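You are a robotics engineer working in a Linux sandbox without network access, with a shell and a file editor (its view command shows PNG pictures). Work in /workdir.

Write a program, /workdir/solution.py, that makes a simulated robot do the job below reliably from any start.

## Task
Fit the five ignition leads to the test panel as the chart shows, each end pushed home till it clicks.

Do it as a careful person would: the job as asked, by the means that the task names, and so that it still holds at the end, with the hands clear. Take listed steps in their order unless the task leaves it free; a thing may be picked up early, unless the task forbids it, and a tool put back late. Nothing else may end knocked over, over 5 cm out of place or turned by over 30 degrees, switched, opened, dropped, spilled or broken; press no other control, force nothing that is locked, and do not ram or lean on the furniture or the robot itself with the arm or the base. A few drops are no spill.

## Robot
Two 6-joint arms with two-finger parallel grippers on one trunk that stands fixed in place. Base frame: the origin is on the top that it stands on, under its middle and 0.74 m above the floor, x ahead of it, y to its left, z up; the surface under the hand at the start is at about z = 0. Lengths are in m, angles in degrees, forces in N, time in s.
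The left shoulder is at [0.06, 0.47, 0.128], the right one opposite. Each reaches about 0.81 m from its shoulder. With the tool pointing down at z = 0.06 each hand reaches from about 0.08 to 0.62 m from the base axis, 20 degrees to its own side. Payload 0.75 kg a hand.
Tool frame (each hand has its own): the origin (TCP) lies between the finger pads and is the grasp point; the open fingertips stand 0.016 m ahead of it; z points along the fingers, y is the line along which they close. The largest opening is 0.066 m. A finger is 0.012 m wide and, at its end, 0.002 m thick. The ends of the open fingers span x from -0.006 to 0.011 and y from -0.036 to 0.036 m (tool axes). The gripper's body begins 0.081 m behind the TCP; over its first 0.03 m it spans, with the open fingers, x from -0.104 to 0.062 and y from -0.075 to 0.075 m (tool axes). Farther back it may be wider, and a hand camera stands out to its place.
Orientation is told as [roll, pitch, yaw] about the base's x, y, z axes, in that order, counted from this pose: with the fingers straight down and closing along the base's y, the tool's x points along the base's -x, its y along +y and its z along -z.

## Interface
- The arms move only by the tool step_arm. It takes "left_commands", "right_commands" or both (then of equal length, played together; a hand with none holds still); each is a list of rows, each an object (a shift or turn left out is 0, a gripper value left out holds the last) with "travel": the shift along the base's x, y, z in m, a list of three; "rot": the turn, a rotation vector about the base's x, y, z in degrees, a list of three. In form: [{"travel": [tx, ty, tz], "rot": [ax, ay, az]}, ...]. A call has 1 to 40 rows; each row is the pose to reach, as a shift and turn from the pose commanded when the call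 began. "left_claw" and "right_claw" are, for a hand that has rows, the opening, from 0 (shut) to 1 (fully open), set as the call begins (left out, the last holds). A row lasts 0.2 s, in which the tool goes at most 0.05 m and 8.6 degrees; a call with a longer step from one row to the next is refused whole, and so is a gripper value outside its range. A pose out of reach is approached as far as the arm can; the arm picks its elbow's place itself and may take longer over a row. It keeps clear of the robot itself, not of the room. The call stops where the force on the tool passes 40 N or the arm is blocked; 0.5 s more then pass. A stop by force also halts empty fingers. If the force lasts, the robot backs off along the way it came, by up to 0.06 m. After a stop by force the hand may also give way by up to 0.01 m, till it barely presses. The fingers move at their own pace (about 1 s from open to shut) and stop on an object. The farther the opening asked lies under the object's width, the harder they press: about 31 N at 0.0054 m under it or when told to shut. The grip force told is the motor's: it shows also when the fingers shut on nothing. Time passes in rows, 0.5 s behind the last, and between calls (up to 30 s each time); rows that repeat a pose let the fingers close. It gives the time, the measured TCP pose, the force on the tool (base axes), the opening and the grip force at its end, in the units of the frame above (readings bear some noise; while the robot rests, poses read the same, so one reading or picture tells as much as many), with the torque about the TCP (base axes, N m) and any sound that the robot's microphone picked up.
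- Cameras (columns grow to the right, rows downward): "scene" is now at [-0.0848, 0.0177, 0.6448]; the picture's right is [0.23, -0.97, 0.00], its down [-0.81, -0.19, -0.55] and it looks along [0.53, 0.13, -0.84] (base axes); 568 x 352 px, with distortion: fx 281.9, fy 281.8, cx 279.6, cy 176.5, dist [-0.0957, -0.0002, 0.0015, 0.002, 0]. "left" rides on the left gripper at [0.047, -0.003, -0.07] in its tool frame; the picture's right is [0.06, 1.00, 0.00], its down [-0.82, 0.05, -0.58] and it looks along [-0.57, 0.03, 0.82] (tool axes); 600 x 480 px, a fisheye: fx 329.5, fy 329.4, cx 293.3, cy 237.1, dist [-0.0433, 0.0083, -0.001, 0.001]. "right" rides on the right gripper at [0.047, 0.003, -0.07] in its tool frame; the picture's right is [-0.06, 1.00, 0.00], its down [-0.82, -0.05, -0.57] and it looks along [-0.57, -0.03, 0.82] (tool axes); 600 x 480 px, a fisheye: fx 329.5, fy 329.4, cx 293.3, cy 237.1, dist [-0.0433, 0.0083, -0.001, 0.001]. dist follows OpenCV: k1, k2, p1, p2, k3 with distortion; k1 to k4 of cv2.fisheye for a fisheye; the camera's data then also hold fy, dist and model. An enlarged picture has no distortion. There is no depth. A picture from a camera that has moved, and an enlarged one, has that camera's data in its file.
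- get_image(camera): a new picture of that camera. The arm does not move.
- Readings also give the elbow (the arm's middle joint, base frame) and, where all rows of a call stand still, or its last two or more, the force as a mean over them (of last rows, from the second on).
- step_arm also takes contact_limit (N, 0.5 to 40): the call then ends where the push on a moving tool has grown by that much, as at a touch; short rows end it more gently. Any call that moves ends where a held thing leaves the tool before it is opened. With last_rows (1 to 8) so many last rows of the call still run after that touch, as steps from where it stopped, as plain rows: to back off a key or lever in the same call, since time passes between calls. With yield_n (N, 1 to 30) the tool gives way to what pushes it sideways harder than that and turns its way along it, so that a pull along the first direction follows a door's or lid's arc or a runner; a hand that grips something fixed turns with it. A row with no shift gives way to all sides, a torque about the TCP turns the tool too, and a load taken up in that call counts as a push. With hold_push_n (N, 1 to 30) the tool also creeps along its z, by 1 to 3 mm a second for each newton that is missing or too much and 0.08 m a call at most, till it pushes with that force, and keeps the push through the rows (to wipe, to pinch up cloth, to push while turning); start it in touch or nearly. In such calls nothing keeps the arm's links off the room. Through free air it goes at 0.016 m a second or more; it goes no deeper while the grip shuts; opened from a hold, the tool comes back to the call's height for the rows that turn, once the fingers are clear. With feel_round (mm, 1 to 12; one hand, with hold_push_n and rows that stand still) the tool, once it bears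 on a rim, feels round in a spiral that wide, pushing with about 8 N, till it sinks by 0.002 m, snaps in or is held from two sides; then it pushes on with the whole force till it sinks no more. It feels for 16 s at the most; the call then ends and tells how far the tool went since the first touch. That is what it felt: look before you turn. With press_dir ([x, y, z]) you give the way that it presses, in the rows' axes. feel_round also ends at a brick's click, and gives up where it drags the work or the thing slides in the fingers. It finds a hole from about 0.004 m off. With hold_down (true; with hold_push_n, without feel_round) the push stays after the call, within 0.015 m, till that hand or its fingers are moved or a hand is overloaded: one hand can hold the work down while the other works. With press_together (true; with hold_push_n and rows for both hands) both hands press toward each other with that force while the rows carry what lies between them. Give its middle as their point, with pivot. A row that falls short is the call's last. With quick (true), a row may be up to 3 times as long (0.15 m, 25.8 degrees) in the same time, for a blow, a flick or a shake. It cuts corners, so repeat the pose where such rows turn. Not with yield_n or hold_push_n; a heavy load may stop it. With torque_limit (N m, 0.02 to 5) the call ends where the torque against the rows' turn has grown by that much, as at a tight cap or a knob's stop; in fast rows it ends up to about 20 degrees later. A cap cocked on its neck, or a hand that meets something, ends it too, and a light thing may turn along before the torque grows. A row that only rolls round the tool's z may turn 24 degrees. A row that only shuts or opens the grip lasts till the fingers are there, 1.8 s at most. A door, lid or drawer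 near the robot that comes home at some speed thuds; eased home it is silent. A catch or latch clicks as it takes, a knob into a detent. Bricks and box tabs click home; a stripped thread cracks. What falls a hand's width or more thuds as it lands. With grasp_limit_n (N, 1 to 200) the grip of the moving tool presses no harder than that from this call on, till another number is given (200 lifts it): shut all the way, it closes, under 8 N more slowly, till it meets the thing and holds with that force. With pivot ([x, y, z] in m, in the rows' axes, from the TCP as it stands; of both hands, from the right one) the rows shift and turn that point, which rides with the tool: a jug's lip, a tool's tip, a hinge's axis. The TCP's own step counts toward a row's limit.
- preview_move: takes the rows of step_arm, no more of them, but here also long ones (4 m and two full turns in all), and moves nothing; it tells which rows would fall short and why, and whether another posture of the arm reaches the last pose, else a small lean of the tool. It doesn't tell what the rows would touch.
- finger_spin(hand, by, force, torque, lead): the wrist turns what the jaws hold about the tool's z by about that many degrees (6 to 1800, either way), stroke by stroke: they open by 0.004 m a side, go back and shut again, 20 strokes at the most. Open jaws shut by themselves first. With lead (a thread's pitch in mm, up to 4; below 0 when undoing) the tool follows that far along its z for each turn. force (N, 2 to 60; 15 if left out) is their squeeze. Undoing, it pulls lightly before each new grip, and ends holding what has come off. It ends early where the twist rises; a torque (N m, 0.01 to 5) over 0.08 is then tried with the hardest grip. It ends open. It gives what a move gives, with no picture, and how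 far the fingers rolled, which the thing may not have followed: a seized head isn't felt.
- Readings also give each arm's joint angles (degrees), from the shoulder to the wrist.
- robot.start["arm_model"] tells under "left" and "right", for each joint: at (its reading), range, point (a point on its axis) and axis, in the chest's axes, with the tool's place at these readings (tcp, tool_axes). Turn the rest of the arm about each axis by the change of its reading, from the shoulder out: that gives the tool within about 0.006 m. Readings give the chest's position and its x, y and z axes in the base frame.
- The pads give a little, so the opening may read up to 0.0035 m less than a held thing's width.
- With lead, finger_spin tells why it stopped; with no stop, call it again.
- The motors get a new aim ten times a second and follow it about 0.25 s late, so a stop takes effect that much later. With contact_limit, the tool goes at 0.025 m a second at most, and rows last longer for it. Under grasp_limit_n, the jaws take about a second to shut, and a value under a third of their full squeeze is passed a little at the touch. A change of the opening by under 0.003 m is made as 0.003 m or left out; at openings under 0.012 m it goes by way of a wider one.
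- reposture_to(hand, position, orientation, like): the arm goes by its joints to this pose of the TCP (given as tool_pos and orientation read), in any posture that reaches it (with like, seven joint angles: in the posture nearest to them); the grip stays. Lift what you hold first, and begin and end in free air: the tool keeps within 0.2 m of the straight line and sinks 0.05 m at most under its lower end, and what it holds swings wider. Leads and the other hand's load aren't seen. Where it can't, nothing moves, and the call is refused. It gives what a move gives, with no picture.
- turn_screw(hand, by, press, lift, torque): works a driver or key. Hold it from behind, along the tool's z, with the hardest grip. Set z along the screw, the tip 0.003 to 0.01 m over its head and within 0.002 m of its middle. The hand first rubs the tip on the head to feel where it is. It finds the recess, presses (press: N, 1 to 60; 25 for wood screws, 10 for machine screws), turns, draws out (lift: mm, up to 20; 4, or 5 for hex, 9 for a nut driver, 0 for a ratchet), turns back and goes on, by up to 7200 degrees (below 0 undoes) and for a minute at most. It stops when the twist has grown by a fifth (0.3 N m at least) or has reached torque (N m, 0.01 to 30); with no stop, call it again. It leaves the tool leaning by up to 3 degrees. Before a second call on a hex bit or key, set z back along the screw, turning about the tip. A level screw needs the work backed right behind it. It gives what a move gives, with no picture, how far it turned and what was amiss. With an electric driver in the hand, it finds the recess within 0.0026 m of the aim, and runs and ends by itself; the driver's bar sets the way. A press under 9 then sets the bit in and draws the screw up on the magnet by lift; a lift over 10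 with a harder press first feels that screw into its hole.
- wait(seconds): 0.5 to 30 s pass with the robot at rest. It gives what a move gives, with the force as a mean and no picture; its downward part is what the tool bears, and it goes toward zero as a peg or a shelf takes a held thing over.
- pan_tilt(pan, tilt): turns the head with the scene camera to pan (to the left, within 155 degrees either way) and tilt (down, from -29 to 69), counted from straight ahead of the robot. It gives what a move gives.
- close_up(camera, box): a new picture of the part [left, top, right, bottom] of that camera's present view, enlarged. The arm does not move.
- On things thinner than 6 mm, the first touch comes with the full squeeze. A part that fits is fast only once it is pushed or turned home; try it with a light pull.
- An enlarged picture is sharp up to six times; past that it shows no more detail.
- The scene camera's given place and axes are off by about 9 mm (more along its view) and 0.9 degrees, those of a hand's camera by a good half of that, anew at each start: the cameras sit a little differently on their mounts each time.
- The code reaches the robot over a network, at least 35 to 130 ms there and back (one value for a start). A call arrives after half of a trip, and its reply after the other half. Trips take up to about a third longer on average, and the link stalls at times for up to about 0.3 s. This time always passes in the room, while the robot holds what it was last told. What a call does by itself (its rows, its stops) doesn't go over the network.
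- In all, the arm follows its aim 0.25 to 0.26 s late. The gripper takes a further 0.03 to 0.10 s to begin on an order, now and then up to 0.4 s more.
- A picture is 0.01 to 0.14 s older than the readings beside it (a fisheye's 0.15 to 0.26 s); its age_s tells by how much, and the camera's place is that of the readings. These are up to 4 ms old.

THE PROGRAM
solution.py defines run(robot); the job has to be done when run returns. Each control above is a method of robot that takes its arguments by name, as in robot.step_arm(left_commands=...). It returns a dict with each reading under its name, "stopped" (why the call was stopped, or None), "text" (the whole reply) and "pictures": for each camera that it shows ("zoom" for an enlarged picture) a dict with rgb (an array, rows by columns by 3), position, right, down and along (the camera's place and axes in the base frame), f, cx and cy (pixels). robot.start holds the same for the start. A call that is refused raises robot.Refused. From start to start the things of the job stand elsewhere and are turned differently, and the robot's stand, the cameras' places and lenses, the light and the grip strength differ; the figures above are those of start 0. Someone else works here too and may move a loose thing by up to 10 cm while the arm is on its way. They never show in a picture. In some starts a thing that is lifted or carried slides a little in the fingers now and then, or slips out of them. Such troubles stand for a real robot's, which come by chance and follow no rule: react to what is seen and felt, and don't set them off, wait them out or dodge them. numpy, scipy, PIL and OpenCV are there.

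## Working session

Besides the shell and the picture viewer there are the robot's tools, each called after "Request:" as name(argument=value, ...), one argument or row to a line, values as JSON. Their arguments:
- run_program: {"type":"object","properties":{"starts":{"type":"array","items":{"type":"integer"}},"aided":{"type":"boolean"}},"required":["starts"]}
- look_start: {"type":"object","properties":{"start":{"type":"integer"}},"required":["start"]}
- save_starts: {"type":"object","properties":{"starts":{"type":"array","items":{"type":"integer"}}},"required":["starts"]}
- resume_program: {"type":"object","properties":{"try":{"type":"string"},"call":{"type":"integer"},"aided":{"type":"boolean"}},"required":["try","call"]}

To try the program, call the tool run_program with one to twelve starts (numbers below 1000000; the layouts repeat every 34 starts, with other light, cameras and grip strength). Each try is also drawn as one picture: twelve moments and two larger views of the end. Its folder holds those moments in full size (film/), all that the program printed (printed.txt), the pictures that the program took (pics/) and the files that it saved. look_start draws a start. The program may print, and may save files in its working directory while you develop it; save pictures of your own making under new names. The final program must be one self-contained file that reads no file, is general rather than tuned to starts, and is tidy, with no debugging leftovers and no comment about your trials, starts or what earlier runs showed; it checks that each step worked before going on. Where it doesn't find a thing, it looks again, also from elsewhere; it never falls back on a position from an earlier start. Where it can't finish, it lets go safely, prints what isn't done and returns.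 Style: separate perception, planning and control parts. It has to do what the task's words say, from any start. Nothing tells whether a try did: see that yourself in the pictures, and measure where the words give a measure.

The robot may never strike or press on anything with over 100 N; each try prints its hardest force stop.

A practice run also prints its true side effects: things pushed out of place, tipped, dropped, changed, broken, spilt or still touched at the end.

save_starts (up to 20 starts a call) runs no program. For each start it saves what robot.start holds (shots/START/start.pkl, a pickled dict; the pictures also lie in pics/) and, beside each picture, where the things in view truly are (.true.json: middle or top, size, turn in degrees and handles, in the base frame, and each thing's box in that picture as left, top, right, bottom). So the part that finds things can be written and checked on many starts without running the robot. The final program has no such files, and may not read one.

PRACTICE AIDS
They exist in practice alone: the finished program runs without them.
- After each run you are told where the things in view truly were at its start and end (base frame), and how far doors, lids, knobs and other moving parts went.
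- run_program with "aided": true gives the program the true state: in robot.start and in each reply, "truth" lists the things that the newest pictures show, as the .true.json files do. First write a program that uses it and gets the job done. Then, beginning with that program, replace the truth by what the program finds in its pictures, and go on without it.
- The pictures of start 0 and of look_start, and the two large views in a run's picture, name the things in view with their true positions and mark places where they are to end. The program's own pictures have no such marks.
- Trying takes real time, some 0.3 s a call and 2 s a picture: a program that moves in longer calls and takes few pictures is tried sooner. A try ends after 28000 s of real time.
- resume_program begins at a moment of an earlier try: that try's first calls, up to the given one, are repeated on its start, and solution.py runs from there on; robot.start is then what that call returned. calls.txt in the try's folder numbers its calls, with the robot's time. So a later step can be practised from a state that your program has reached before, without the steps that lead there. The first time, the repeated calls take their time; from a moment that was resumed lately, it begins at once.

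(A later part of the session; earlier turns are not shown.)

```bash
cd /workdir && wc -l src/*.py && cat dev/build.sh && cat src/i_task.py
```

```text
  153 src/a_geometry.py
  108 src/b_parts.py
   75 src/bb_kinematics.py
  243 src/c_panel.py
  366 src/d_leads.py
  340 src/f_planning.py
  248 src/g_control.py
  210 src/h_look.py
  321 src/i_task.py
 2064 total
#!/bin/bash
cd /workdir
for f in src/[a-y]*.py; do cat $f; done > solution.py
for f in "$@"; do cat dev/$f.py >> solution.py; done
python -m py_compile solution.py && wc -l solution.py
# ======================================================================================
# The job
# ======================================================================================

# The chart's leads from the bottom of the cap upward, so that no plug is in the fingers' way.
# Each has the hand that fits it best and its two ends, in the order in which they are best fitted.
CHART = [("left", (("boot", "2"), ("orange", "blue"))),
         ("right", (("orange", "green"), ("boot", "4"))),
         ("right", (("grey", "coil"), ("grey", "middle"))),
         ("left", (("boot", "1"), ("orange", "white"))),
         ("left", (("boot", "3"), ("orange", "yellow")))]


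def note(*words):  # DEV
    print(*words)  # DEV


@dataclass
class End:
    """A plug that is to be fitted; partner is the socket that holds the lead's other end already, if any."""
    hand: str
    kind: str
    socket: str
    partner: str


@dataclass
class Candidate:
    """A lying plug that may serve as an end, its mate if that lies on the bench too, and what speaks against it."""
    end: End
    plug: Plug
    mate: Plug = None
    cost: float = 0.0


@dataclass
class Choice:
    """Which arm takes a plug and how, the holds that it may use, and whether it only lays the plug elsewhere."""
    candidate: Candidate
    arm: Arm
    grip: Grip
    holds: list
    shifting: bool


class Job:
    CRUISE = 0.15
    STANDS_OUT = 4.5 * MM
    TRIES, LOOKS, PRESSES = 10, 4, 4
    AIMS = (0, 0), (0, 0), (0, 1.5), (0, -1.5), (1.5, 0), (-1.5, 0)

    def __init__(self, robot):
        self.arms = {hand: Arm(robot, hand) for hand in SIDES}
        self.lookout = Lookout(robot, self.arms)
        self.room = None
        self.missed = []     # the plugs that were tried since the last one was fitted, and how
        self.short = {}      # by how much the plugs that have not clicked stand out of their sockets

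    # ---- deciding

    def leads_to_fit(self):
        """The open ends of each lead that is not yet fitted, with the half-fitted leads first."""
        plugged = {} if self.room is None else self.room.plugged
        leads = [[End(hand, kind, socket, other if other in plugged else None)
                  for (kind, socket), (_, other) in (ends, ends[::-1]) if socket not in plugged] for hand, ends in CHART]
        return sorted(filter(None, leads), key=len)

    def candidates(self, ends):
        """The plugs that may serve as one of these ends. Where that is in doubt, look again from elsewhere."""
        half_fitted = [lead[0].partner for lead in self.leads_to_fit() if lead[0].partner]
        first, likely = ends[0], []
        for look in range(self.LOOKS):
            survey = self.lookout.survey(self.arms[first.hand], half_fitted, look)
            if first.partner:
                found = [Candidate(first, plug) for socket, plug in survey.free.items() if socket == first.partner]
            else:
                found = self.first_ends(ends, survey.mates)
            if found and survey.sure:
                return found
            likely = likely or found
        if not likely:
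            raise Setback(f"the plug for socket {first.socket} is not to be seen")
        return likely

    def first_ends(self, ends, mates):
        """Leads are taken from the proper hand's side, the nearest first and by the inner end, so that the rest trails."""
        side = SIDES[ends[0].hand]
        found = []
        for plug, mate in mates.items():
            end = next((end for end in ends if end.kind == plug.kind), None)
            if end is not None:
                outward = side * (self.room.panel.local(plug.middle)[1] - 0.055)
                outer = end is not ends[0] if mate is None else side * (plug.middle - mate.middle)[1] > 0
                found.append(Candidate(end, plug, mate, 8 * abs(outward) + 20 * (outward < -0.05) + 8 * outer))
        least = min((candidate.cost for candidate in found), default=0.0)
        return [replace(candidate, cost=candidate.cost - least) for candidate in found]

    def choose(self, candidates, ways=(False, True)):
        """The best grip on one of these plugs, by either arm, for fitting it or else for laying it elsewhere."""
        options = [(candidate.cost + 5 * shifting + 3 * (arm.hand != candidate.end.hand), candidate, arm, shifting)
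                   for candidate in candidates for arm in self.arms.values() for shifting in ways]
        choices = []
        for handicap, candidate, arm, shifting in sorted(options, key=lambda option: option[0]):
            if any(choice.grip.cost < handicap for choice in choices):
                break
            plug, socket = candidate.plug, candidate.end.socket
            holds = shifting_holds(plug.kind) if shifting else fitting_holds(self.room, arm.model, arm.side, plug.kind, socket)
            grip = plan_grip(self.room, arm.model, plug, holds)
            if grip is not None:
                grip = place_fingers(grip, self.lookout.bench.clutter)
                misses = sum(same_place(plug, other) * (1 + (way == (arm, shifting))) for other, way in self.missed)
                choices.append(Choice(candidate, arm, replace(grip, cost=grip.cost + handicap + 2 * misses), holds, shifting))
        return min(choices, key=lambda choice: choice.grip.cost, default=None)

    def decide(self, ends):
        """What to take next. A mate that would be left under the fitted leads is laid aside first."""
        choice = self.choose(self.candidates(ends))
        if choice is None:
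            raise Setback(f"the plug for socket {ends[0].socket} cannot be gripped where it lies")
        first = choice.candidate
        if first.mate is not None and self.room.in_front(first.mate) and len(self.missed) < 3:
            return self.choose([Candidate(first.end, first.mate, first.plug)], ways=[True]) or choice
        return choice

    # ---- handling

    def pick(self, choice):
        """Hover over the plug until it lies as the grip expects, take it and lift it."""
        arm, grip = choice.arm, choice.grip
        arm.travel(self.room, grip.hover, self.CRUISE, opening=grip.opening + 12 * MM)
        for slack in (24 * MM, 6 * MM, 6 * MM):
            plug, finder = self.lookout.lying_plug(arm, grip.plug, slack)
            grip = plan_grip(self.room, arm.model, plug, choice.holds)
            if grip is None:
                raise Setback("the plug cannot be gripped where it lies")
            grip = place_fingers(grip, finder.clutter)
            miss = arm.pose.to(grip.hover)
            if norm(miss[:2]) < 10 * MM and abs(miss[2]) < 15 * MM and norm(miss[3:]) < 0.15:
                break
            arm.go(grip.hover)
        note("  grip", grip.pitch, grip.roll, grip.depth, grip.opening, grip.standoff * 1000, round(grip.cost, 2))  # DEV
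        arm.go(grip.above, opening=grip.opening)
        if norm(arm.pose.to(grip.above)[:2]) > 2 * MM:
            arm.go(grip.above)
        arm.go(grip.pose.moved(-1.5 * MM * Z_AXIS), pace=8 * MM)
        note("  down", grip.pose.to(arm.pose)[:3] * 1000, arm.force)  # DEV
        arm.grip(0.0)
        arm.held = grip.plug.seen_from(grip.pose)
        arm.follow([arm.model.inverse(pose, arm.angles) for pose in (grip.above, grip.hover)], pace=12 * MM)
        if not grip.on_cable:
            self.lookout.measure_hold(arm)
        elif arm.opening < 1.5 * MM:
            raise Setback("the fingers do not hold the cable")

    def planned_fit(self, arm, socket, *rolls):
        fit = plan_fit(self.room, arm.model, arm.side, arm.held, socket, *rolls)
        if fit is None:
            raise Setback("the plug cannot be fitted as it is held")
        return fit

    def fit(self, arm, socket):
        """Carry the held plug to its socket, push it home and let go of it."""
        seated = self.room.seated(arm.held.kind, socket)
        nose = seated.shape.nose
        fit = self.planned_fit(arm, socket)
        arm.travel(self.room, fit.drawn(nose + 40 * MM, 25 * MM), self.CRUISE, pace=30 * MM)
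        for aside, above in self.AIMS:
            arm.go(fit.drawn(nose + 22 * MM))
            self.lookout.measure_hold(arm, at_socket=True)
            fit = self.planned_fit(arm, socket, (fit.roll - 5, fit.roll, fit.roll + 5))
            fit = replace(fit, pose=fit.drawn(0, above * MM).moved(aside * MM * fit.pose.R[:, 1]))
            note("  fit", socket, fit.roll, round(fit.cost, 2), aside, above)  # DEV
            insertion = Insertion(arm, fit, seated, arm.held)
            if insertion.enter():
                insertion.push_home()
            if insertion.deep or not insertion.withdraw():
                return self.leave(insertion, socket)
        raise Setback(f"the plug does not go home in socket {socket}")

    def leave(self, insertion, socket):
        """Let go of a plug that is in its socket, and note whether it is home."""
        arm, kind = insertion.arm, insertion.seated.kind
        self.room.plugged[socket], self.short[socket] = kind, max(insertion.nose - insertion.depth, 2 * MM)
        if insertion.clicked:
            del self.short[socket]
        arm.held = None
        arm.grip(release_opening(kind))
        arm.go(arm.pose.moved(45 * MM * insertion.fit.up - 10 * MM * insertion.inward), pace=10 * MM)
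        note("   off", arm.force)  # DEV

    def press(self, socket, number):
        """Take a plug anew that stands short of home, first with the arm that pushes harder there, and push on."""
        seated, gap = self.room.seated(self.room.plugged[socket], socket), self.short[socket]
        options = []
        for arm in sorted(self.arms.values(), key=lambda arm: arm.weakness(seated.tip)):
            holds = fitting_holds(self.room, arm.model, arm.side, seated.kind, socket)
            options += [(arm, hold[0]) for hold in sorted(holds, key=lambda hold: hold[3])[:1]]
        if not options:
            raise Setback(f"no hand can take the plug in socket {socket}")
        arm, pitch = options[number % len(options)]
        held = usual_hold(seated.kind, pitch)
        fit = plan_fit(self.room, arm.model, arm.side, held, socket)
        note(arm.hand, "PRESS", socket, pitch, fit.roll, round(fit.cost, 2), gap)  # DEV
        arm.travel(self.room, fit.drawn(gap + 10 * MM, 45 * MM), self.CRUISE, opening=release_opening(seated.kind) + MM)
        insertion = Insertion(arm, fit, seated, held)
        try:
            for up in (20 * MM, 0):
                arm.go(fit.drawn(gap, up), pace=6 * MM)
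            note("   at", *insertion.where())  # DEV
            arm.grip(0.0)
            insertion.push_home()
        finally:
            arm.relax()
            self.leave(insertion, socket)

    def put_down(self, arm, candidate):
        """Let go of the held plug just over a free spot."""
        partner = candidate.end.partner
        mate = self.room.seated(self.room.plugged[partner], partner) if partner else candidate.mate
        pose = plan_rest(self.room, arm.model, self.lookout.bench, arm.held, arm.side, mate and mate.rear)
        if pose is not None:
            arm.travel(self.room, pose.moved(40 * MM * Z_AXIS), min(arm.pose.p[2] + 0.06, self.CRUISE), pace=30 * MM)
            arm.go(pose.moved(14 * MM * Z_AXIS), pace=8 * MM)
        self.let_go(arm)

    def let_go(self, arm):
        arm.held = None
        arm.grip(30 * MM)
        if arm.pose.p[2] < HOVER:
            arm.go(arm.pose.moved(25 * MM * Z_AXIS), pace=12 * MM)

    def recover(self, arm, candidate):
        """After a setback, leave the hand empty."""
        try:
            arm.relax()
            if arm.held is not None and arm.opening > 1.5 * MM:
                self.put_down(arm, candidate)
        except Setback as setback:
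            print(f"Letting go where the hand is: {setback}")
        self.let_go(arm)

    # ---- the whole

    def prepare(self):
        for arm in self.arms.values():
            arm.follow(line(arm.model, arm.angles, arm.model.posture(arm.parking)), opening=36 * MM)
        self.room = self.lookout.find_panel()
        for arm in self.arms.values():
            self.lookout.calibrate(arm)

    def attempt(self, ends):
        """One try at a lead: look, take a plug, and fit it or lay it where it can be taken better."""
        choice = self.decide(ends)
        arm, candidate = choice.arm, choice.candidate
        note(arm.hand, candidate.plug.kind, candidate.end.socket, self.room.panel.local(candidate.plug.tip) * 1000, round(yaw_of(candidate.plug.axis)), "SHIFT" * choice.shifting, round(choice.grip.cost, 1))  # DEV
        self.missed.append((candidate.plug, (arm, choice.shifting)))
        try:
            self.pick(choice)
            if choice.shifting:
                self.put_down(arm, candidate)
            else:
                self.fit(arm, candidate.end.socket)
                self.missed = []
        except Setback:
            self.recover(arm, candidate)
            raise

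    def review(self, ends):
        """Bring what is known of the fitted plugs, and of these ends, into line with what is seen."""
        kinds = {**{end.socket: end.kind for end in ends}, **self.room.plugged}
        gaps = self.lookout.plug_gaps(kinds)
        for socket in kinds:
            if socket in gaps and (socket not in self.room.plugged or gaps[socket] > self.STANDS_OUT):
                self.room.plugged[socket], self.short[socket] = kinds[socket], gaps[socket]
            elif socket not in gaps and socket in self.room.plugged:
                print(f"The plug is no longer in socket {socket}.")
                del self.room.plugged[socket]
                self.short.pop(socket, None)

    def work(self):
        tries, presses = dict.fromkeys(SOCKETS, 0), dict.fromkeys(SOCKETS, 0)
        while True:
            short = [socket for socket in self.short if presses[socket] < self.PRESSES]
            leads = [ends for ends in self.leads_to_fit() if tries[ends[0].socket] < self.TRIES]
            if not short and not leads:
                return
            socket = short[0] if short else leads[0][0].socket
            try:
                if short:
                    presses[socket] += 1
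                    self.press(socket, presses[socket] - 1)
                else:
                    tries[socket] += 1
                    self.attempt(leads[0])
            except Setback as setback:
                print(f"Setback at socket {socket}: {setback}")
                note("SETBACK", setback)  # DEV
            self.review([] if short else leads[0])

    def finish(self):
        """Leave the hands open and clear, and tell what is not done."""
        for arm in self.arms.values():
            try:
                if arm.held is not None:
                    self.let_go(arm)
                if self.room is not None:
                    arm.park(self.room)
            except Setback as setback:
                print(f"The {arm.hand} arm stays where it is: {setback}")
        left = [end.socket for lead in self.leads_to_fit() for end in lead] + list(self.short)
        print(f"Not done: no plug is home in {', '.join(left)}." if left else "All five leads are fitted.")


def run(robot):
    job = Job(robot)
    try:
        job.prepare()
        job.work()
    except Setback as setback:
        print(f"Giving up: {setback}")
    job.finish()
```

```bash
cd /workdir && cat src/h_look.py && cat dev/p1.py
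```

```text
# ======================================================================================
# Looking: taking the pictures that perception works on
# ======================================================================================


def zoom_box(view, points, margin):
    pixels = view.project(np.reshape(points, (-1, 3)))
    low = np.clip(pixels.min(0) - margin, 0, view.size - 40)
    high = np.clip(pixels.max(0) + margin, low + 40, view.size)
    return [int(value) for value in (*low, *high)]


@dataclass
class Survey:
    """The plugs on the bench: the free end for each half-fitted socket, and all others with their mates, if known."""
    free: dict
    mates: dict
    sure: bool


class Lookout:
    """Finds the panel, calibrates the arms on it, and keeps track of the leads."""

    FINGER_BOX, HELD_BOX, BENCH_BOX = [170, 100, 430, 360], [170, 80, 430, 340], [60, 0, 540, 330]
    WIDEST_ZOOM = 480
    HALF_BENCH = np.array([(0, 0, 0), (0.66, 0, 0), (0.66, 0.64, 0), (0.16, 0.58, 0)])
    # For calibration: sideways from the panel's middle, distance, yaw and roll.
    VIEWPOINTS = [(0.02, 0.2, -10, 0), (0.06, 0.2, 0, 10), (0.0, 0.16, -30, 0), (0.03, 0.15, 0, 30), (0.07, 0.15, 10, 0)]
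    # For a second look at the bench: the hand's place, from the panel's middle toward its own side.
    STATIONS = [(-0.13, 0.1), (-0.16, 0.3), (-0.16, 0.0)]

    def __init__(self, robot, arms):
        self.robot, self.arms = robot, arms
        self.room = self.scene = self.bench = None
        self.traced = []

    def scene_picture(self, points, margin=0):
        reply = self.robot.close_up(camera="scene", box=zoom_box(self.scene, points, margin))
        return View(reply["pictures"]["zoom"], self.scene.pose)

    def hand_picture(self, arm, box, tool):
        """The sharpest picture of a box, with the camera placed for this pose of the tool, and the fingers' mask."""
        if box[2] - box[0] > self.WIDEST_ZOOM:
            view = View(self.robot.get_image(camera=arm.hand)["pictures"][arm.hand], tool @ arm.mount)
        else:
            view = View(self.robot.close_up(camera=arm.hand, box=box)["pictures"]["zoom"], tool @ arm.mount)
        return view, finger_mask(view, tool, arm.opening)

    def clear_view(self):
        for arm in self.arms.values():
            arm.park(self.room)

    # ---- the panel

    def find_panel(self):
        """Place the panel by its sockets, and the scene camera by the panel."""
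        for pan, tilt in ((0, 60), (5, 56), (-5, 63), (0, 52)):
            self.robot.pan_tilt(pan=pan, tilt=tilt)
            self.scene = View(self.robot.get_image(camera="scene")["pictures"]["scene"])
            guess = guess_panel(self.scene)
            view = self.scene_picture(guess.apply(list(SOCKETS.values())), 10)
            seen = sight_sockets(view, blank(view), guess, list(SOCKETS), 30 * MM, (0.03, 0.02))
            if seen is not None and len(seen.names) >= 7:
                place = view.pose @ seen.camera.inverse()
                panel = Pose(place.apply(SOCKETS["middle"]) * [1, 1, 0], turn(rotvec(place.R) * Z_AXIS))
                self.scene, self.room = self.scene.at(panel @ seen.camera), Room(panel)
                note("panel", panel.p * 1000, yaw_of(panel.R[:, 0]), len(seen.names))  # DEV
                return self.room
        raise Setback("the test panel is not to be seen")

    def sight(self, arm, view, hidden, slack, doubt, least):
        """Improve the arm's calibration by the open sockets in one of its pictures; False if too few are seen."""
        names = [name for name in SOCKETS if name not in self.room.plugged]
        fill_hulls(hidden, view, [plug_hull(plug) for plug in self.room.fitted_plugs()])
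        seen = sight_sockets(view, hidden, self.room.panel, names, slack, doubt)
        if seen is None or len(seen.names) < least:
            note("  no sighting", seen and seen.names)  # DEV
            return False
        centre, before = seen.points.mean(0), arm.pose  # DEV
        arm.calibration.add(arm.angles, arm.mount, seen)
        note("  sighted", seen.names if len(seen.names) < 4 else len(seen.names), (arm.pose.apply(before.local(self.room.panel.apply(centre))) - self.room.panel.apply(centre)) * 1000)  # DEV
        return True

    def viewpoint(self, arm, aside, distance, yaw, roll):
        """A pose from which the hand's camera sees that part of the panel above the fingertips, or None."""
        panel = self.room.panel
        for lean in range(roll, 50, 10):
            R = panel.R @ tool_axes(arm.side * yaw, 35, -arm.side * lean)
            sight = R @ turn(-0.26 * Y_AXIS) @ Z_AXIS
            pose = Pose(panel.apply([0, 0.04 + arm.side * aside, 0.075]) - distance * sight - R @ arm.mount.p, R)
            if arm.model.posture(pose.moved(0.015 * Z_AXIS)) is not None:
                return pose
        return None

    def locate_hand_camera(self, arm):
        """Find the camera's place on the hand from the fingers, against one background or another."""
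        for shift in ((0, 0, 0), (0.04, -0.1 * arm.side, -0.06), (-0.03, -0.16 * arm.side, -0.1)):
            if any(shift):
                arm.go(arm.parking.moved(shift))
            view, _ = self.hand_picture(arm, self.FINGER_BOX, ORIGIN)
            mount = locate_camera_on_hand(view, arm.mount, arm.opening)
            note(arm.hand, "mount", mount and arm.mount.to(mount)[:3] * 1000)  # DEV
            if mount is not None:
                return mount
        raise Setback(f"the {arm.hand} camera does not see its fingers")

    def calibrate(self, arm):
        """Learn where the arm truly is by looking at the sockets from several sides."""
        arm.mount = self.locate_hand_camera(arm)
        arm.calibration = Calibration(arm.nominal, self.room.panel)
        places = self.room.panel.apply(list(SOCKETS.values()))
        count = 0
        for number, viewpoint in enumerate(self.VIEWPOINTS * 2):
            pose = self.viewpoint(arm, *viewpoint)
            if pose is None or number >= len(self.VIEWPOINTS) and count >= 4:
                continue
            arm.travel(self.room, pose, 0.0, opening=FULL_OPENING)
            slack, doubt, least = (14 * MM, (0.006, 0.03), 3) if count else (55 * MM, (0.02, 0.07), 7)
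            lens = arm.lens.at(arm.pose @ arm.mount)
            near = places[np.abs(lens.project(places) - lens.centre)[:, 0] < 230]
            box = zoom_box(lens, near, (slack + 8 * MM) * lens.pixels_per_metre(near.mean(0)))
            count += self.sight(arm, *self.hand_picture(arm, box, arm.pose), slack, doubt, least)
        arm.park(self.room)
        if count < 2:
            raise Setback(f"the {arm.hand} camera does not find the sockets")

    def plug_gaps(self, kinds):
        """For those of these sockets that are seen to hold their kind of plug, how far it stands out."""
        self.clear_view()
        view = self.scene_picture(self.room.panel.apply(list(SOCKETS.values()) + [(-0.07, 0, 0.05)]), 10)
        finder = PlugFinder(view, blank(view))
        seen = sight_sockets(view, blank(view), self.room.panel, list(SOCKETS), 3 * MM, (0.001, 0.002))
        gaps = {}
        for socket, kind in kinds.items():
            score, gap = finder.standing_out(self.room.seated(kind, socket))
            open_hole = seen is not None and socket in seen.names
            note("    gap", socket, round(score, 2), round(gap * 1000), open_hole) if score < 0.2 or gap > 2.5 * MM else 0  # DEV
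            if score > (0.4 if open_hole else 0.12 if socket in self.room.plugged else 0.28):
                gaps[socket] = gap
        return gaps

    # ---- the leads

    def bench_pictures(self, arm, look):
        """The bench from the head; from the second look on, also from one of the hand's stations."""
        self.clear_view()
        solids = self.room.solids() + [solid for other in self.arms.values() for solid in other.solids()]
        views = [self.scene_picture(self.HALF_BENCH * [1, side, 1]) for side in (1, -1)]
        pictures = [(view, fill_hulls(blank(view), view, solids)) for view in views]
        x, y = self.STATIONS[(look - 1) % len(self.STATIONS)]
        pose = look and plan_station(self.room, arm.model, self.room.panel.apply([x, 0.04 + y * arm.side, 0.22]))
        if pose:
            arm.travel(self.room, pose, 0.2, opening=FULL_OPENING)
            view, hidden = self.hand_picture(arm, self.BENCH_BOX, arm.pose)
            hidden[hidden.any(1).argmax() - 5:] = 1
            pictures.insert(0, (view, fill_hulls(hidden, view, self.room.solids()[1:])))
        return pictures

    def survey(self, arm, half_fitted, look):
        """Find the plugs on the bench, and follow the cables from the sockets of the half-fitted leads."""
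        pictures = self.bench_pictures(arm, look)
        self.bench = BenchMap(pictures)
        plugs = [plug for plug in self.bench.plugs()
                 if BENCH_SIDES[0] < self.room.panel.local(plug.tip)[1] < BENCH_SIDES[1]]
        raised = {socket: self.bench.shadow(self.room.seated(self.room.plugged[socket], socket), pictures)
                  for socket in half_fitted}
        options = [self.remembered(lead) for lead in self.bench.leads(plugs, list(raised.values()))]
        gain, leads = best_pairing(options)
        self.traced = [lead for lead in leads if lead.ends[1] in plugs and lead.cost < UNTRACED]
        hanging = {socket: lead for socket, end in raised.items() for lead in leads if lead.ends[1] is end}
        margins = [gain - best_pairing([other for other in options if other is not lead])[0] for lead in hanging.values()]
        complete = len(plugs) + len(self.room.plugged) == len(SOCKETS)
        free = {socket: lead.ends[0] for socket, lead in hanging.items()}
        note("survey", look, len(plugs), "plugs", [round(lead.cost) for lead in leads], np.round(margins, 1))  # DEV
        mates = {lead.ends[k]: lead.ends[1 - k] for lead in self.traced for k in (0, 1)}
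        return Survey(free, {plug: mates.get(plug) for plug in plugs if plug not in free.values()},
                      len(free) == len(raised) and min(margins, default=np.inf) > (2.5 if complete else 10))

    def remembered(self, lead):
        """A lead whose ends have not moved is still the one that was traced before."""
        for old in self.traced:
            if all(any(same_place(end, other) for other in old.ends) for end in lead.ends) and old.cost < lead.cost:
                return Lead(lead.ends, old.cable, old.cost)
        return lead

    def lying_plug(self, arm, guess, slack):
        """The plug under the hovering hand, and the finder that tells what lies round it."""
        box = zoom_box(arm.lens.at(arm.pose @ arm.mount), guess.middle, 150)
        finder = PlugFinder(*self.hand_picture(arm, box, arm.pose))
        plug = finder.lying(guess, slack)
        if plug is None:
            raise Setback("the plug is no longer where it was seen")
        note("  lying", (plug.middle - guess.middle) * 1000, round(wrap(yaw_of(plug.axis) - yaw_of(guess.axis))), plug.middle * 1000)  # DEV
        return plug, finder

    def measure_hold(self, arm, at_socket=False):
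        """See how the plug sits in the fingers; before a socket, also where that is."""
        if arm.opening < arm.EMPTY:
            raise Setback("the fingers do not hold the plug")
        view, hidden = self.hand_picture(arm, self.HELD_BOX, ORIGIN)
        held = PlugFinder(view, hidden).held(arm.held)
        if held is None:
            raise Setback("the plug is not seen between the fingers")
        note("  held", arm.opening, (held.tip - arm.held.tip) * 1000, np.degrees(np.cross(arm.held.axis, held.axis)))  # DEV
        arm.held = held
        if at_socket:
            hidden |= Silhouette(view, held, hidden).mask
            self.sight(arm, view.at(arm.pose @ arm.mount), hidden, 4 * MM, (0.002, 0.01), 1)


import sys; sys.path.insert(0,'/workdir/dev')
from lib import *
for run in sys.argv[1:]:
    log=load(run)
    P=[r for n,k,r in log[1:8] if n in ('get_image','close_up')]
    class R: 
        def pan_tilt(s,**k): pass
        def get_image(s,**k): return P[0]
        def close_up(s,**k): return P[1]
    L=Lookout(R(),{}); room=L.find_panel()
    for i,(n,k,r) in enumerate(log):
        if i>10 and n=='close_up' and k['camera']=='scene' and k['box'][2]-k['box'][0]<220 and k['box'][3]-k['box'][1]<110:
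            view=View(r['pictures']['zoom'],L.scene.pose); f=PlugFinder(view,blank(view))
            seen=sight_sockets(view, blank(view), room.panel, list(SOCKETS), 3 * MM, (0.001, 0.002)); holes=seen.names if seen else []
            print(i,' '.join('%s%5.2f%3d%s'%(s[:2],a,round(g*1000),'o' if s in holes else ' ') for _,e in CHART for kind,s in e for a,g in [f.standing_out(room.seated(kind,s))]))
```

```bash
cd /workdir && cat src/d_leads.py
```

```text
# ======================================================================================
# Perception: plugs and cables
# ======================================================================================

CABLE_OF = {"boot": "orange", "orange": "orange", "grey": "grey"}
UNTRACED = 28.0
NOSE_OF = {"boot": "nose", "orange": "brass", "grey": "brass"}


def bench_colour(pixels):
    """The commonest colour among the lighter of these pixels."""
    pixels = pixels.reshape(-1, 3)[::7]
    light = pixels.sum(1)
    return np.median(pixels[light > 0.55 * np.percentile(light, 80)], 0)


def materials(rgb, bench):
    """Soft masks of what the leads are made of, by colour relative to the bench."""
    r, g, b = np.moveaxis(np.log((rgb + 4) / (bench + 4)).astype(np.float32), -1, 0)
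    red, yellow, light = r - g, g - b, (r + g + b) / 3
    warm, paint = ramp(red + yellow, 0.3, 0.7), ramp(-red, 0.17, 0.25)
    return {"orange": warm * ramp(red, 0.22, 0.4),
            "brass": ramp(yellow, 0.18, 0.36) * ramp(yellow - 2 * red, -0.08, 0.08),
            "boot": ramp(-light, 0.55, 0.9) * (1 - warm) * (1 - paint),
            "nose": ramp(-light, 0.35, 0.65) * (1 - warm) * (1 - paint),
            "grey": ramp(-red - yellow, 0.11, 0.23) * (1 - paint) * ramp(light, -0.9, -0.65)}


def fill_hulls(mask, view, solids):
    """Paint the picture of each solid, given by its corners, into the mask."""
    for corners in solids:
        pixels = np.clip(view.project(np.reshape(corners, (-1, 3))), -8000, 8000)
        cv2.fillConvexPoly(mask, cv2.convexHull(np.round(pixels * 16).astype(np.int32)), 1, shift=4)
    return mask


def blank(view):
    return np.zeros(view.size[::-1], np.uint8)


def plug_hull(plug, extra=0.0):
    ball = BALL * (plug.shape.radius + extra)
    return np.r_[plug.at(plug.shape.nose) + ball, plug.rear + ball]


def finger_mask(view, tool, opening):
    corners = np.stack([finger_corners(opening, z) for z in (16 * MM, -32 * MM)], 1)
    return fill_hulls(blank(view), view, tool.apply(corners))


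class Silhouette:
    """Points on the outline of a plug in one picture, with their outward normals there."""

    def __init__(self, view, plug, hidden):
        depths, radii = plug.shape.profile.T
        eye = view.pose.p - plug.tip
        eye_depth = -eye @ plug.axis
        toward = eye + eye_depth * plug.axis
        distance = norm(toward)
        toward = toward / distance

        def surface(depth, radius, angle):
            depth, radius, angle = (a[:, None] for a in np.broadcast_arrays(depth, radius, angle))
            return plug.at(depth) + radius * (np.cos(angle) * toward + np.sin(angle) * np.cross(plug.axis, toward))

        circle = np.linspace(-np.pi, np.pi, 40, endpoint=False)
        rings = [surface(depth, radius, circle) for depth, radius in zip(depths, radii)]
        self.mask = fill_hulls(blank(view), view, zip(rings, rings[1:]))
        points, tangents, places = [], [], []
        for k in range(len(depths) - 2):
            points.append(rings[k])
            tangents.append(unit(np.cross(plug.axis, rings[k] - plug.at(depths[k]))))
            places.append(np.full(len(circle), depths[k]))
            length = depths[k + 1] - depths[k]
            slope = (radii[k + 1] - radii[k]) / max(length, 1e-9)
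            graze = (radii[k] - slope * (depths[k] - eye_depth)) / distance
            if length > 1.5 * MM and abs(graze) < 1:
                along = np.arange(0.5 * MM, length, MM)
                for angle in (np.arccos(graze), -np.arccos(graze)):
                    line = surface(depths[k] + along, radii[k] + slope * along, angle)
                    points.append(line)
                    tangents.append(np.tile(unit(line[-1] - line[0]), (len(line), 1)))
                    places.append(depths[k] + along)
        points, places = np.concatenate(points), np.concatenate(places)
        pixels, normals = normals_of(view, points, np.concatenate(tangents))
        ahead, behind = sample(self.mask.astype(np.float32), [pixels + 1.8 * normals, pixels - 1.8 * normals])
        normals[ahead > behind] *= -1
        keep = (np.minimum(ahead, behind) < 0.15) & (np.maximum(ahead, behind) > 0.85) & view.shows(pixels, 4)
        keep &= ~sample(hidden, [pixels, pixels + 4 * normals]).any(0)
        self.points, self.normals, self.on_nose = points[keep], normals[keep], places[keep] < plug.shape.nose
        self.pivot = plug.middle

    def moved(self, shift, spin):
        return (self.points - self.pivot) @ turn(spin).T + self.pivot + shift


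class PlugFinder:
    """Fits the outline of a plug to one picture, of which the hidden part tells nothing."""

    def __init__(self, view, hidden):
        self.view, self.hidden = view, hidden
        self.image = blur(view.rgb, 0.6)
        self.masks = materials(self.image, bench_colour(self.image[hidden == 0]))

    def search(self, plug, shifts, spins, bias=0.0):
        """For each spin the shift at which the outline best encloses the plug's colour: (score, plug), best first."""
        gap = 1.2 * MM * self.view.pixels_per_metre(plug.middle)
        layers = blur(np.dstack([self.masks[plug.kind], self.masks[NOSE_OF[plug.kind]], 1 - self.hidden]), gap / 2)
        colours = blur(self.image, gap / 2)
        found = []
        for spin in spins:
            turned = plug.moved(0.0, spin)
            outline = Silhouette(self.view, turned, blank(self.view))
            if len(outline.points) < 30:
                continue
            pixels = self.view.project(outline.points[None] + shifts[:, None])
            sides = pixels - gap * outline.normals, pixels + gap * outline.normals
            inner, outer = (sample(layers, side) for side in sides)
            step = np.abs(sample(colours, sides[0]) - sample(colours, sides[1])).max(2)
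            contrast = np.where(outline.on_nose, (inner - outer)[..., 1], (inner - outer)[..., 0])
            lengthwise = unit(np.diff(self.view.project([turned.tip, turned.rear]), axis=0)[0])
            weights = (1 + 2 * np.abs(outline.normals @ lengthwise)) * inner[..., 2] * outer[..., 2]
            scores = np.sum(weights * (0.7 * contrast + 0.3 * ramp(step, 5, 35)), 1) / (weights.sum(1) + 40)
            scores -= bias * np.linalg.norm(shifts, axis=1)
            found.append((scores.max(), turned.moved(shifts[scores.argmax()], np.zeros(3))))
        return sorted(found, key=lambda pair: -pair[0]) or [(0.0, plug)]

    def refine(self, plug, doubts):
        """The share of the outline that fits the edges, and the plug so fitted; doubts(plug) adds what else is known."""
        scale = self.view.pixels_per_metre(plug.middle) * MM
        share = 0.0
        for reach in (1.2, 0.8, 0.5, 0.3):
            reach = max(round(2 * reach * scale) / 2, 2)
            outline = Silhouette(self.view, plug, self.hidden)
            if len(outline.points) < 30:
                return 0.0, plug
            edges, strength = nearest_edges(self.image, self.view.project(outline.points), outline.normals, reach)

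            def misses(x):
                return np.sum((self.view.project(outline.moved(x[:3], x[3:])) - edges) * outline.normals, 1)

            x = solve(lambda x: np.r_[robust(misses(x), reach / 4) * np.minimum(strength / 15, 1),
                                      doubts(plug.moved(x[:3], x[3:])), x[3:] @ plug.axis * 100], np.zeros(6))
            share = np.sum((np.abs(misses(x)) < 0.8) & (strength > 5)) / max(len(edges), 60)
            plug = plug.moved(x[:3], x[3:])
        return share, plug

    def best(self, plugs, doubts, unlikely=lambda plug: 0.0):
        """Of these rough places the one that fits best once it is refined, or None if none fits well."""
        rated = []
        for share, plug in (self.refine(plug, doubts) for plug in plugs):
            score = self.search(plug, np.zeros((1, 3)), np.zeros((1, 3)))[0][0]
            rated.append((score + share - unlikely(plug), score, share, plug))
        _, score, share, plug = max(rated, key=lambda entry: entry[0])
        note('    rating', round(score, 2), round(share, 2))  # DEV
        return plug if score > 0.3 and share > 0.55 else None

    def lying(self, guess, slack):
        """The plug on the bench near the guess, or None."""
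        across, sight = unit(np.cross(Z_AXIS, guess.axis)), unit(guess.middle - self.view.pose.p)
        wide = grid((guess.axis, slack, 2 * MM), (across, slack, 2 * MM))
        fine = grid((guess.axis, 2 * MM, MM), (across, MM, MM), (sight, 12 * MM, 3 * MM))
        found = []
        for spin, raised in ((0, 0), (np.pi, 0), (0, 18 * MM), (0, 36 * MM)):
            start = guess.moved(-raised * sight, spin * Z_AXIS)
            rough = self.search(start, wide, grid((Z_AXIS, 0.3, 0.1)), bias=0.1 / slack)[0][1]
            found.append(self.search(rough, fine, grid((Z_AXIS, 0.05, 0.05), (across, 0.15, 0.15)))[0][1])
        return self.best(found, lambda plug: [plug.axis[2] / 0.08])

    def held(self, guess):
        """The plug between the fingers, or None; the view and the plugs are in the tool frame."""
        found = self.search(guess, grid((X_AXIS, 12 * MM, MM), (Z_AXIS, 9 * MM, 1.5 * MM)), grid((Y_AXIS, 0.42, 0.07)), 4)
        return self.best([guess] + [plug for _, plug in found[:3]],
                         lambda plug: [plug.middle[1] / (0.3 * MM), plug.axis[1] / 0.01],
                         lambda plug: norm(plug.axis - guess.axis) + 10 * norm(plug.middle - guess.middle))

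    def standing_out(self, seated):
        """How much the picture looks like a plug in this socket, and by how much that stands short of home."""
        gaps = np.arange(-2 * MM, seated.shape.nose - 3 * MM, MM)
        score, plug = self.search(seated, -gaps[:, None] * seated.axis, grid((Z_AXIS, 0.05, 0.05)), bias=2)[0]
        return score, (seated.middle - plug.middle) @ seated.axis

    def clutter(self, points):
        """How much of a cable or plug is seen at these points."""
        taken = np.minimum(self.masks["orange"] + self.masks["grey"] + self.masks["boot"], 1) * (1 - self.hidden)
        return sample(taken, self.view.project(points)[None])


class BenchMap:
    """The bench from above at the height of the plugs, with a soft mask for each material."""

    LEVEL, CELL, STEP = 7 * MM, MM, 5 * MM
    LOW, HIGH = np.array([-0.06, -0.62]), np.array([0.68, 0.68])

    def __init__(self, pictures):
        """Each picture is a view with the mask of what hides the bench in it; the first to show a spot counts."""
        x, y = np.meshgrid(*(np.arange(a, b, self.CELL) for a, b in zip(self.LOW, self.HIGH)), indexing="ij")
        places = np.stack([x, y, 0 * x + self.LEVEL], -1).astype(np.float32)
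        self.seen = np.zeros(x.shape, bool)
        self.masks = {name: np.zeros(x.shape, np.float32) for name in ("orange", "brass", "boot", "nose", "grey")}
        for view, hidden in pictures:
            pixels = view.project(places)
            fresh = view.shows(pixels) & ~self.seen & (sample(hidden, pixels) == 0)
            fresh &= view.pose.local(places)[..., 2] > 0.05
            if fresh.sum() < 1000:
                continue
            rgb = sample(blur(view.rgb, 0.6), pixels)[fresh]
            for name, mask in materials(rgb, bench_colour(rgb)).items():
                self.masks[name][fresh] = mask
            self.seen |= fresh
        self.masks["unseen"] = 1 - self.seen.astype(np.float32)
        taken = sum(self.masks[name] for name in ("orange", "boot", "grey")) > 0.6
        taken = cv2.morphologyEx(taken.astype(np.uint8), cv2.MORPH_OPEN, np.ones((3, 3), np.uint8))
        self.masks["room"] = cv2.distanceTransform(1 - taken, cv2.DIST_L2, 3) * self.CELL

    def cells(self, points):
        return ((np.asarray(points)[..., :2] - self.LOW) / self.CELL)[..., ::-1]

    def at(self, name, points):
        """A mask's values under an array of points."""
        cells = self.cells(points)
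        count = cells.size // 2
        rows = np.resize(cells, (count // 1024 + 1, 1024, 2))
        return sample(self.masks[name], rows).ravel()[:count].reshape(cells.shape[:-1])

    def clutter(self, points):
        """How much of a cable or plug lies at these points."""
        return ramp(-self.at("room", points), -2 * MM, 0)

    def shadow(self, plug, pictures):
        """Where a plug that is up in a socket appears on the map."""
        views = [view for view, _ in pictures if view.shows(view.project(plug.at(plug.shape.length + 15 * MM)))]
        view = (views or [pictures[-1][0]])[0]
        tip, rear = view.on_level(view.project([plug.tip, plug.rear]), self.LEVEL)
        return Plug(plug.kind, rear + unit(tip - rear) * plug.shape.length, unit(tip - rear))

    def plug_scores(self, kind, middles, yaws):
        """How much a plug of this kind at each middle and yaw looks like what the map shows."""
        s = SHAPES[kind]
        along = np.c_[np.cos(yaws), np.sin(yaws)]
        across = along[:, ::-1] * [-1, 1]

        def share(name, first, last, *sides):
            back = np.linspace(first, last, 4) - (s.nose + s.shoulder) / 2
            offsets = np.stack([side * across - d * along for d in back for side in sides], 1)
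            return self.at(name, middles[:, None, None] + offsets[None]).mean(-1)

        nose_name, wide = NOSE_OF[kind], s.radius + 5 * MM
        body = share(kind, s.nose + 4 * MM, s.shoulder - 2 * MM, -5 * MM, 0, 5 * MM)
        nose = share(nose_name, 2 * MM, s.nose - 5 * MM, 0)
        tail = np.minimum(share(kind, s.shoulder, s.length - 2 * MM, 0),
                          share(CABLE_OF[kind], s.length + 3 * MM, s.length + 12 * MM, 0) + 0.3)
        flanks = share(kind, s.nose + 2 * MM, s.shoulder - 2 * MM, -wide, wide)
        waist = share(kind, s.shoulder + 7 * MM, s.length + 8 * MM, -8 * MM, 8 * MM)
        beyond = (share(nose_name, -9 * MM, -4 * MM, 0) + share(kind, 0, 6 * MM, -wide + 3 * MM, wide - 3 * MM)) / 2
        return body * (0.25 + 0.4 * nose + 0.35 * tail) - 0.25 * flanks - 0.2 * waist - 0.3 * beyond

    def plugs(self):
        found = []
        for kind in SHAPES:
            thick = cv2.erode((self.masks[kind] > 0.4).astype(np.uint8), np.ones((7, 7), np.uint8))
            middles = np.argwhere(thick[::2, ::2]) * 2 * self.CELL + self.LOW
            coarse = np.radians(np.arange(0, 360, 10))
            if not len(middles):
                continue
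            middles = middles[::len(middles) // 4000 + 1]
            scores = self.plug_scores(kind, middles, coarse)
            while scores.max() > 0.45:
                i, j = np.unravel_index(scores.argmax(), scores.shape)
                near = middles[i] + grid((X_AXIS[:2], 2 * MM, MM), (Y_AXIS[:2], 2 * MM, MM))
                yaws = coarse[j] + np.radians(np.arange(-10, 11, 2))
                fine = self.plug_scores(kind, near, yaws)
                weights = np.exp((fine - fine.max()) / 0.02)
                middle = np.r_[weights.sum(1) @ near / weights.sum(), SHAPES[kind].radius]
                axis = heading(np.degrees(weights.sum(0) @ yaws / weights.sum()))
                plug = Plug(kind, middle + axis * (SHAPES[kind].nose + SHAPES[kind].shoulder) / 2, axis)
                if fine.max() > 0.55:
                    found.append((fine.max(), plug))
                offset = middles - middle[:2]
                scores[(np.abs(offset @ axis[:2]) < 30 * MM) & (np.abs(offset @ [-axis[1], axis[0]]) < 10 * MM)] = 0
        return [plug for _, plug in sorted(found, key=lambda pair: -pair[0])]

    def follow(self, plug, length):
        """Likely courses of the cable that leaves a plug: per step their ends, directions, costs and parents."""
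        step, bends = self.STEP, np.radians([0, -7, 7, -15, 15, -27, 27])
        places, yaws, costs = plug.rear[None, :2], np.radians([yaw_of(-plug.axis)]), np.zeros(1)
        levels = [(places, yaws, costs, np.zeros(1, int))]
        while len(levels) * step < length:
            parents = np.repeat(np.arange(len(yaws)), len(bends))
            bend = np.tile(bends, len(yaws))
            yaws = yaws[parents] + bend
            along = np.c_[np.cos(yaws), np.sin(yaws)]
            places = places[parents] + step * along
            side = 1.5 * MM * along[:, ::-1] * [-1, 1]
            probes = np.stack([places + side, places - side, places - along * step / 2])
            cover = sum(self.at(name, probes) for name in {"boot", "grey", "orange", "unseen"})
            support = np.maximum(self.at(CABLE_OF[plug.kind], probes), 0.75 * np.minimum(cover, 1))
            costs = costs[parents] + (1 - support.mean(0)) + 1.5 * bend ** 2
            order = np.argsort(costs)
            keys = np.c_[np.round(places / (2.5 * MM)), np.round(yaws / 0.2)][order] @ [1e7, 1e3, 1]
            keep = order[np.sort(np.unique(keys, return_index=True)[1])[:700]]
            keep = keep[costs[keep] < costs[keep[0]] + 9]
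            places, yaws, costs = places[keep], yaws[keep], costs[keep]
            levels.append((places, yaws, costs, parents[keep]))
        return levels

    @staticmethod
    def course(levels, level, index):
        points = []
        for places, _, _, parents in levels[level::-1]:
            points.append(places[index])
            index = parents[index]
        return np.array(points[::-1])

    def link(self, first, second, spare):
        """The cheapest way to join two traces into one cable that looks longer by some steps: cost and course."""
        half = round(CABLE_LENGTH / 2 / self.STEP)
        places, yaws, costs, _ = first[half]
        meetings = []
        for level in range(half - 12, half + 8 + 2 * spare):
            others, other_yaws, other_costs, _ = second[level]
            gaps = cdist(places, others)
            m, n = np.nonzero(gaps < 10 * MM)
            total = (costs[m] + other_costs[n] + (gaps[m, n] / (4 * MM)) ** 2
                     + 6 * (1 + np.cos(yaws[m] - other_yaws[n])) + ((level - half - spare) / (5 + spare)) ** 2)
            meetings += [(total[k], m[k], level, n[k]) for k in np.argsort(total)[:1]]
        if not meetings:
            return np.inf, np.empty((0, 2))
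        cost, m, level, n = min(meetings)
        return cost, np.r_[self.course(first, half, m), self.course(second, level, n)[-2::-1]]

    def leads(self, plugs, raised):
        """Every pair of plugs that could be the ends of one lead. The raised ones are up in their sockets."""
        ends = plugs + raised
        traces = [self.follow(end, CABLE_LENGTH / 2 + 0.11) for end in ends]
        leads = []
        for (a, first), (b, second) in itertools.combinations(zip(ends, traces), 2):
            matching = {a.kind, b.kind} in ({"boot", "orange"}, {"grey"})
            if matching and a in plugs and norm(a.rear - b.rear) < CABLE_LENGTH + 0.06:
                cost, cable = self.link(first, second, 6 * (b in raised))
                leads.append(Lead((a, b), cable, min(cost, UNTRACED)))
        return leads


@dataclass(frozen=True, eq=False)
class Lead:
    ends: tuple
    cable: np.ndarray
    cost: float


def same_place(a, b):
    return a.kind == b.kind and norm(a.tip - b.tip) + norm(a.rear - b.rear) < 14 * MM


def best_pairing(leads):
    """The leads without a common end that explain the plugs best, and how well."""
    if not leads:
        return 0.0, []
    end = leads[0].ends[0]
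    options = [best_pairing([lead for lead in leads if end not in lead.ends])]
    for lead in leads:
        if end in lead.ends:
            gain, rest = best_pairing([other for other in leads if not set(other.ends) & set(lead.ends)])
            options.append((gain + UNTRACED + 3 - lead.cost, [lead] + rest))
    return max(options, key=lambda option: option[0])
```

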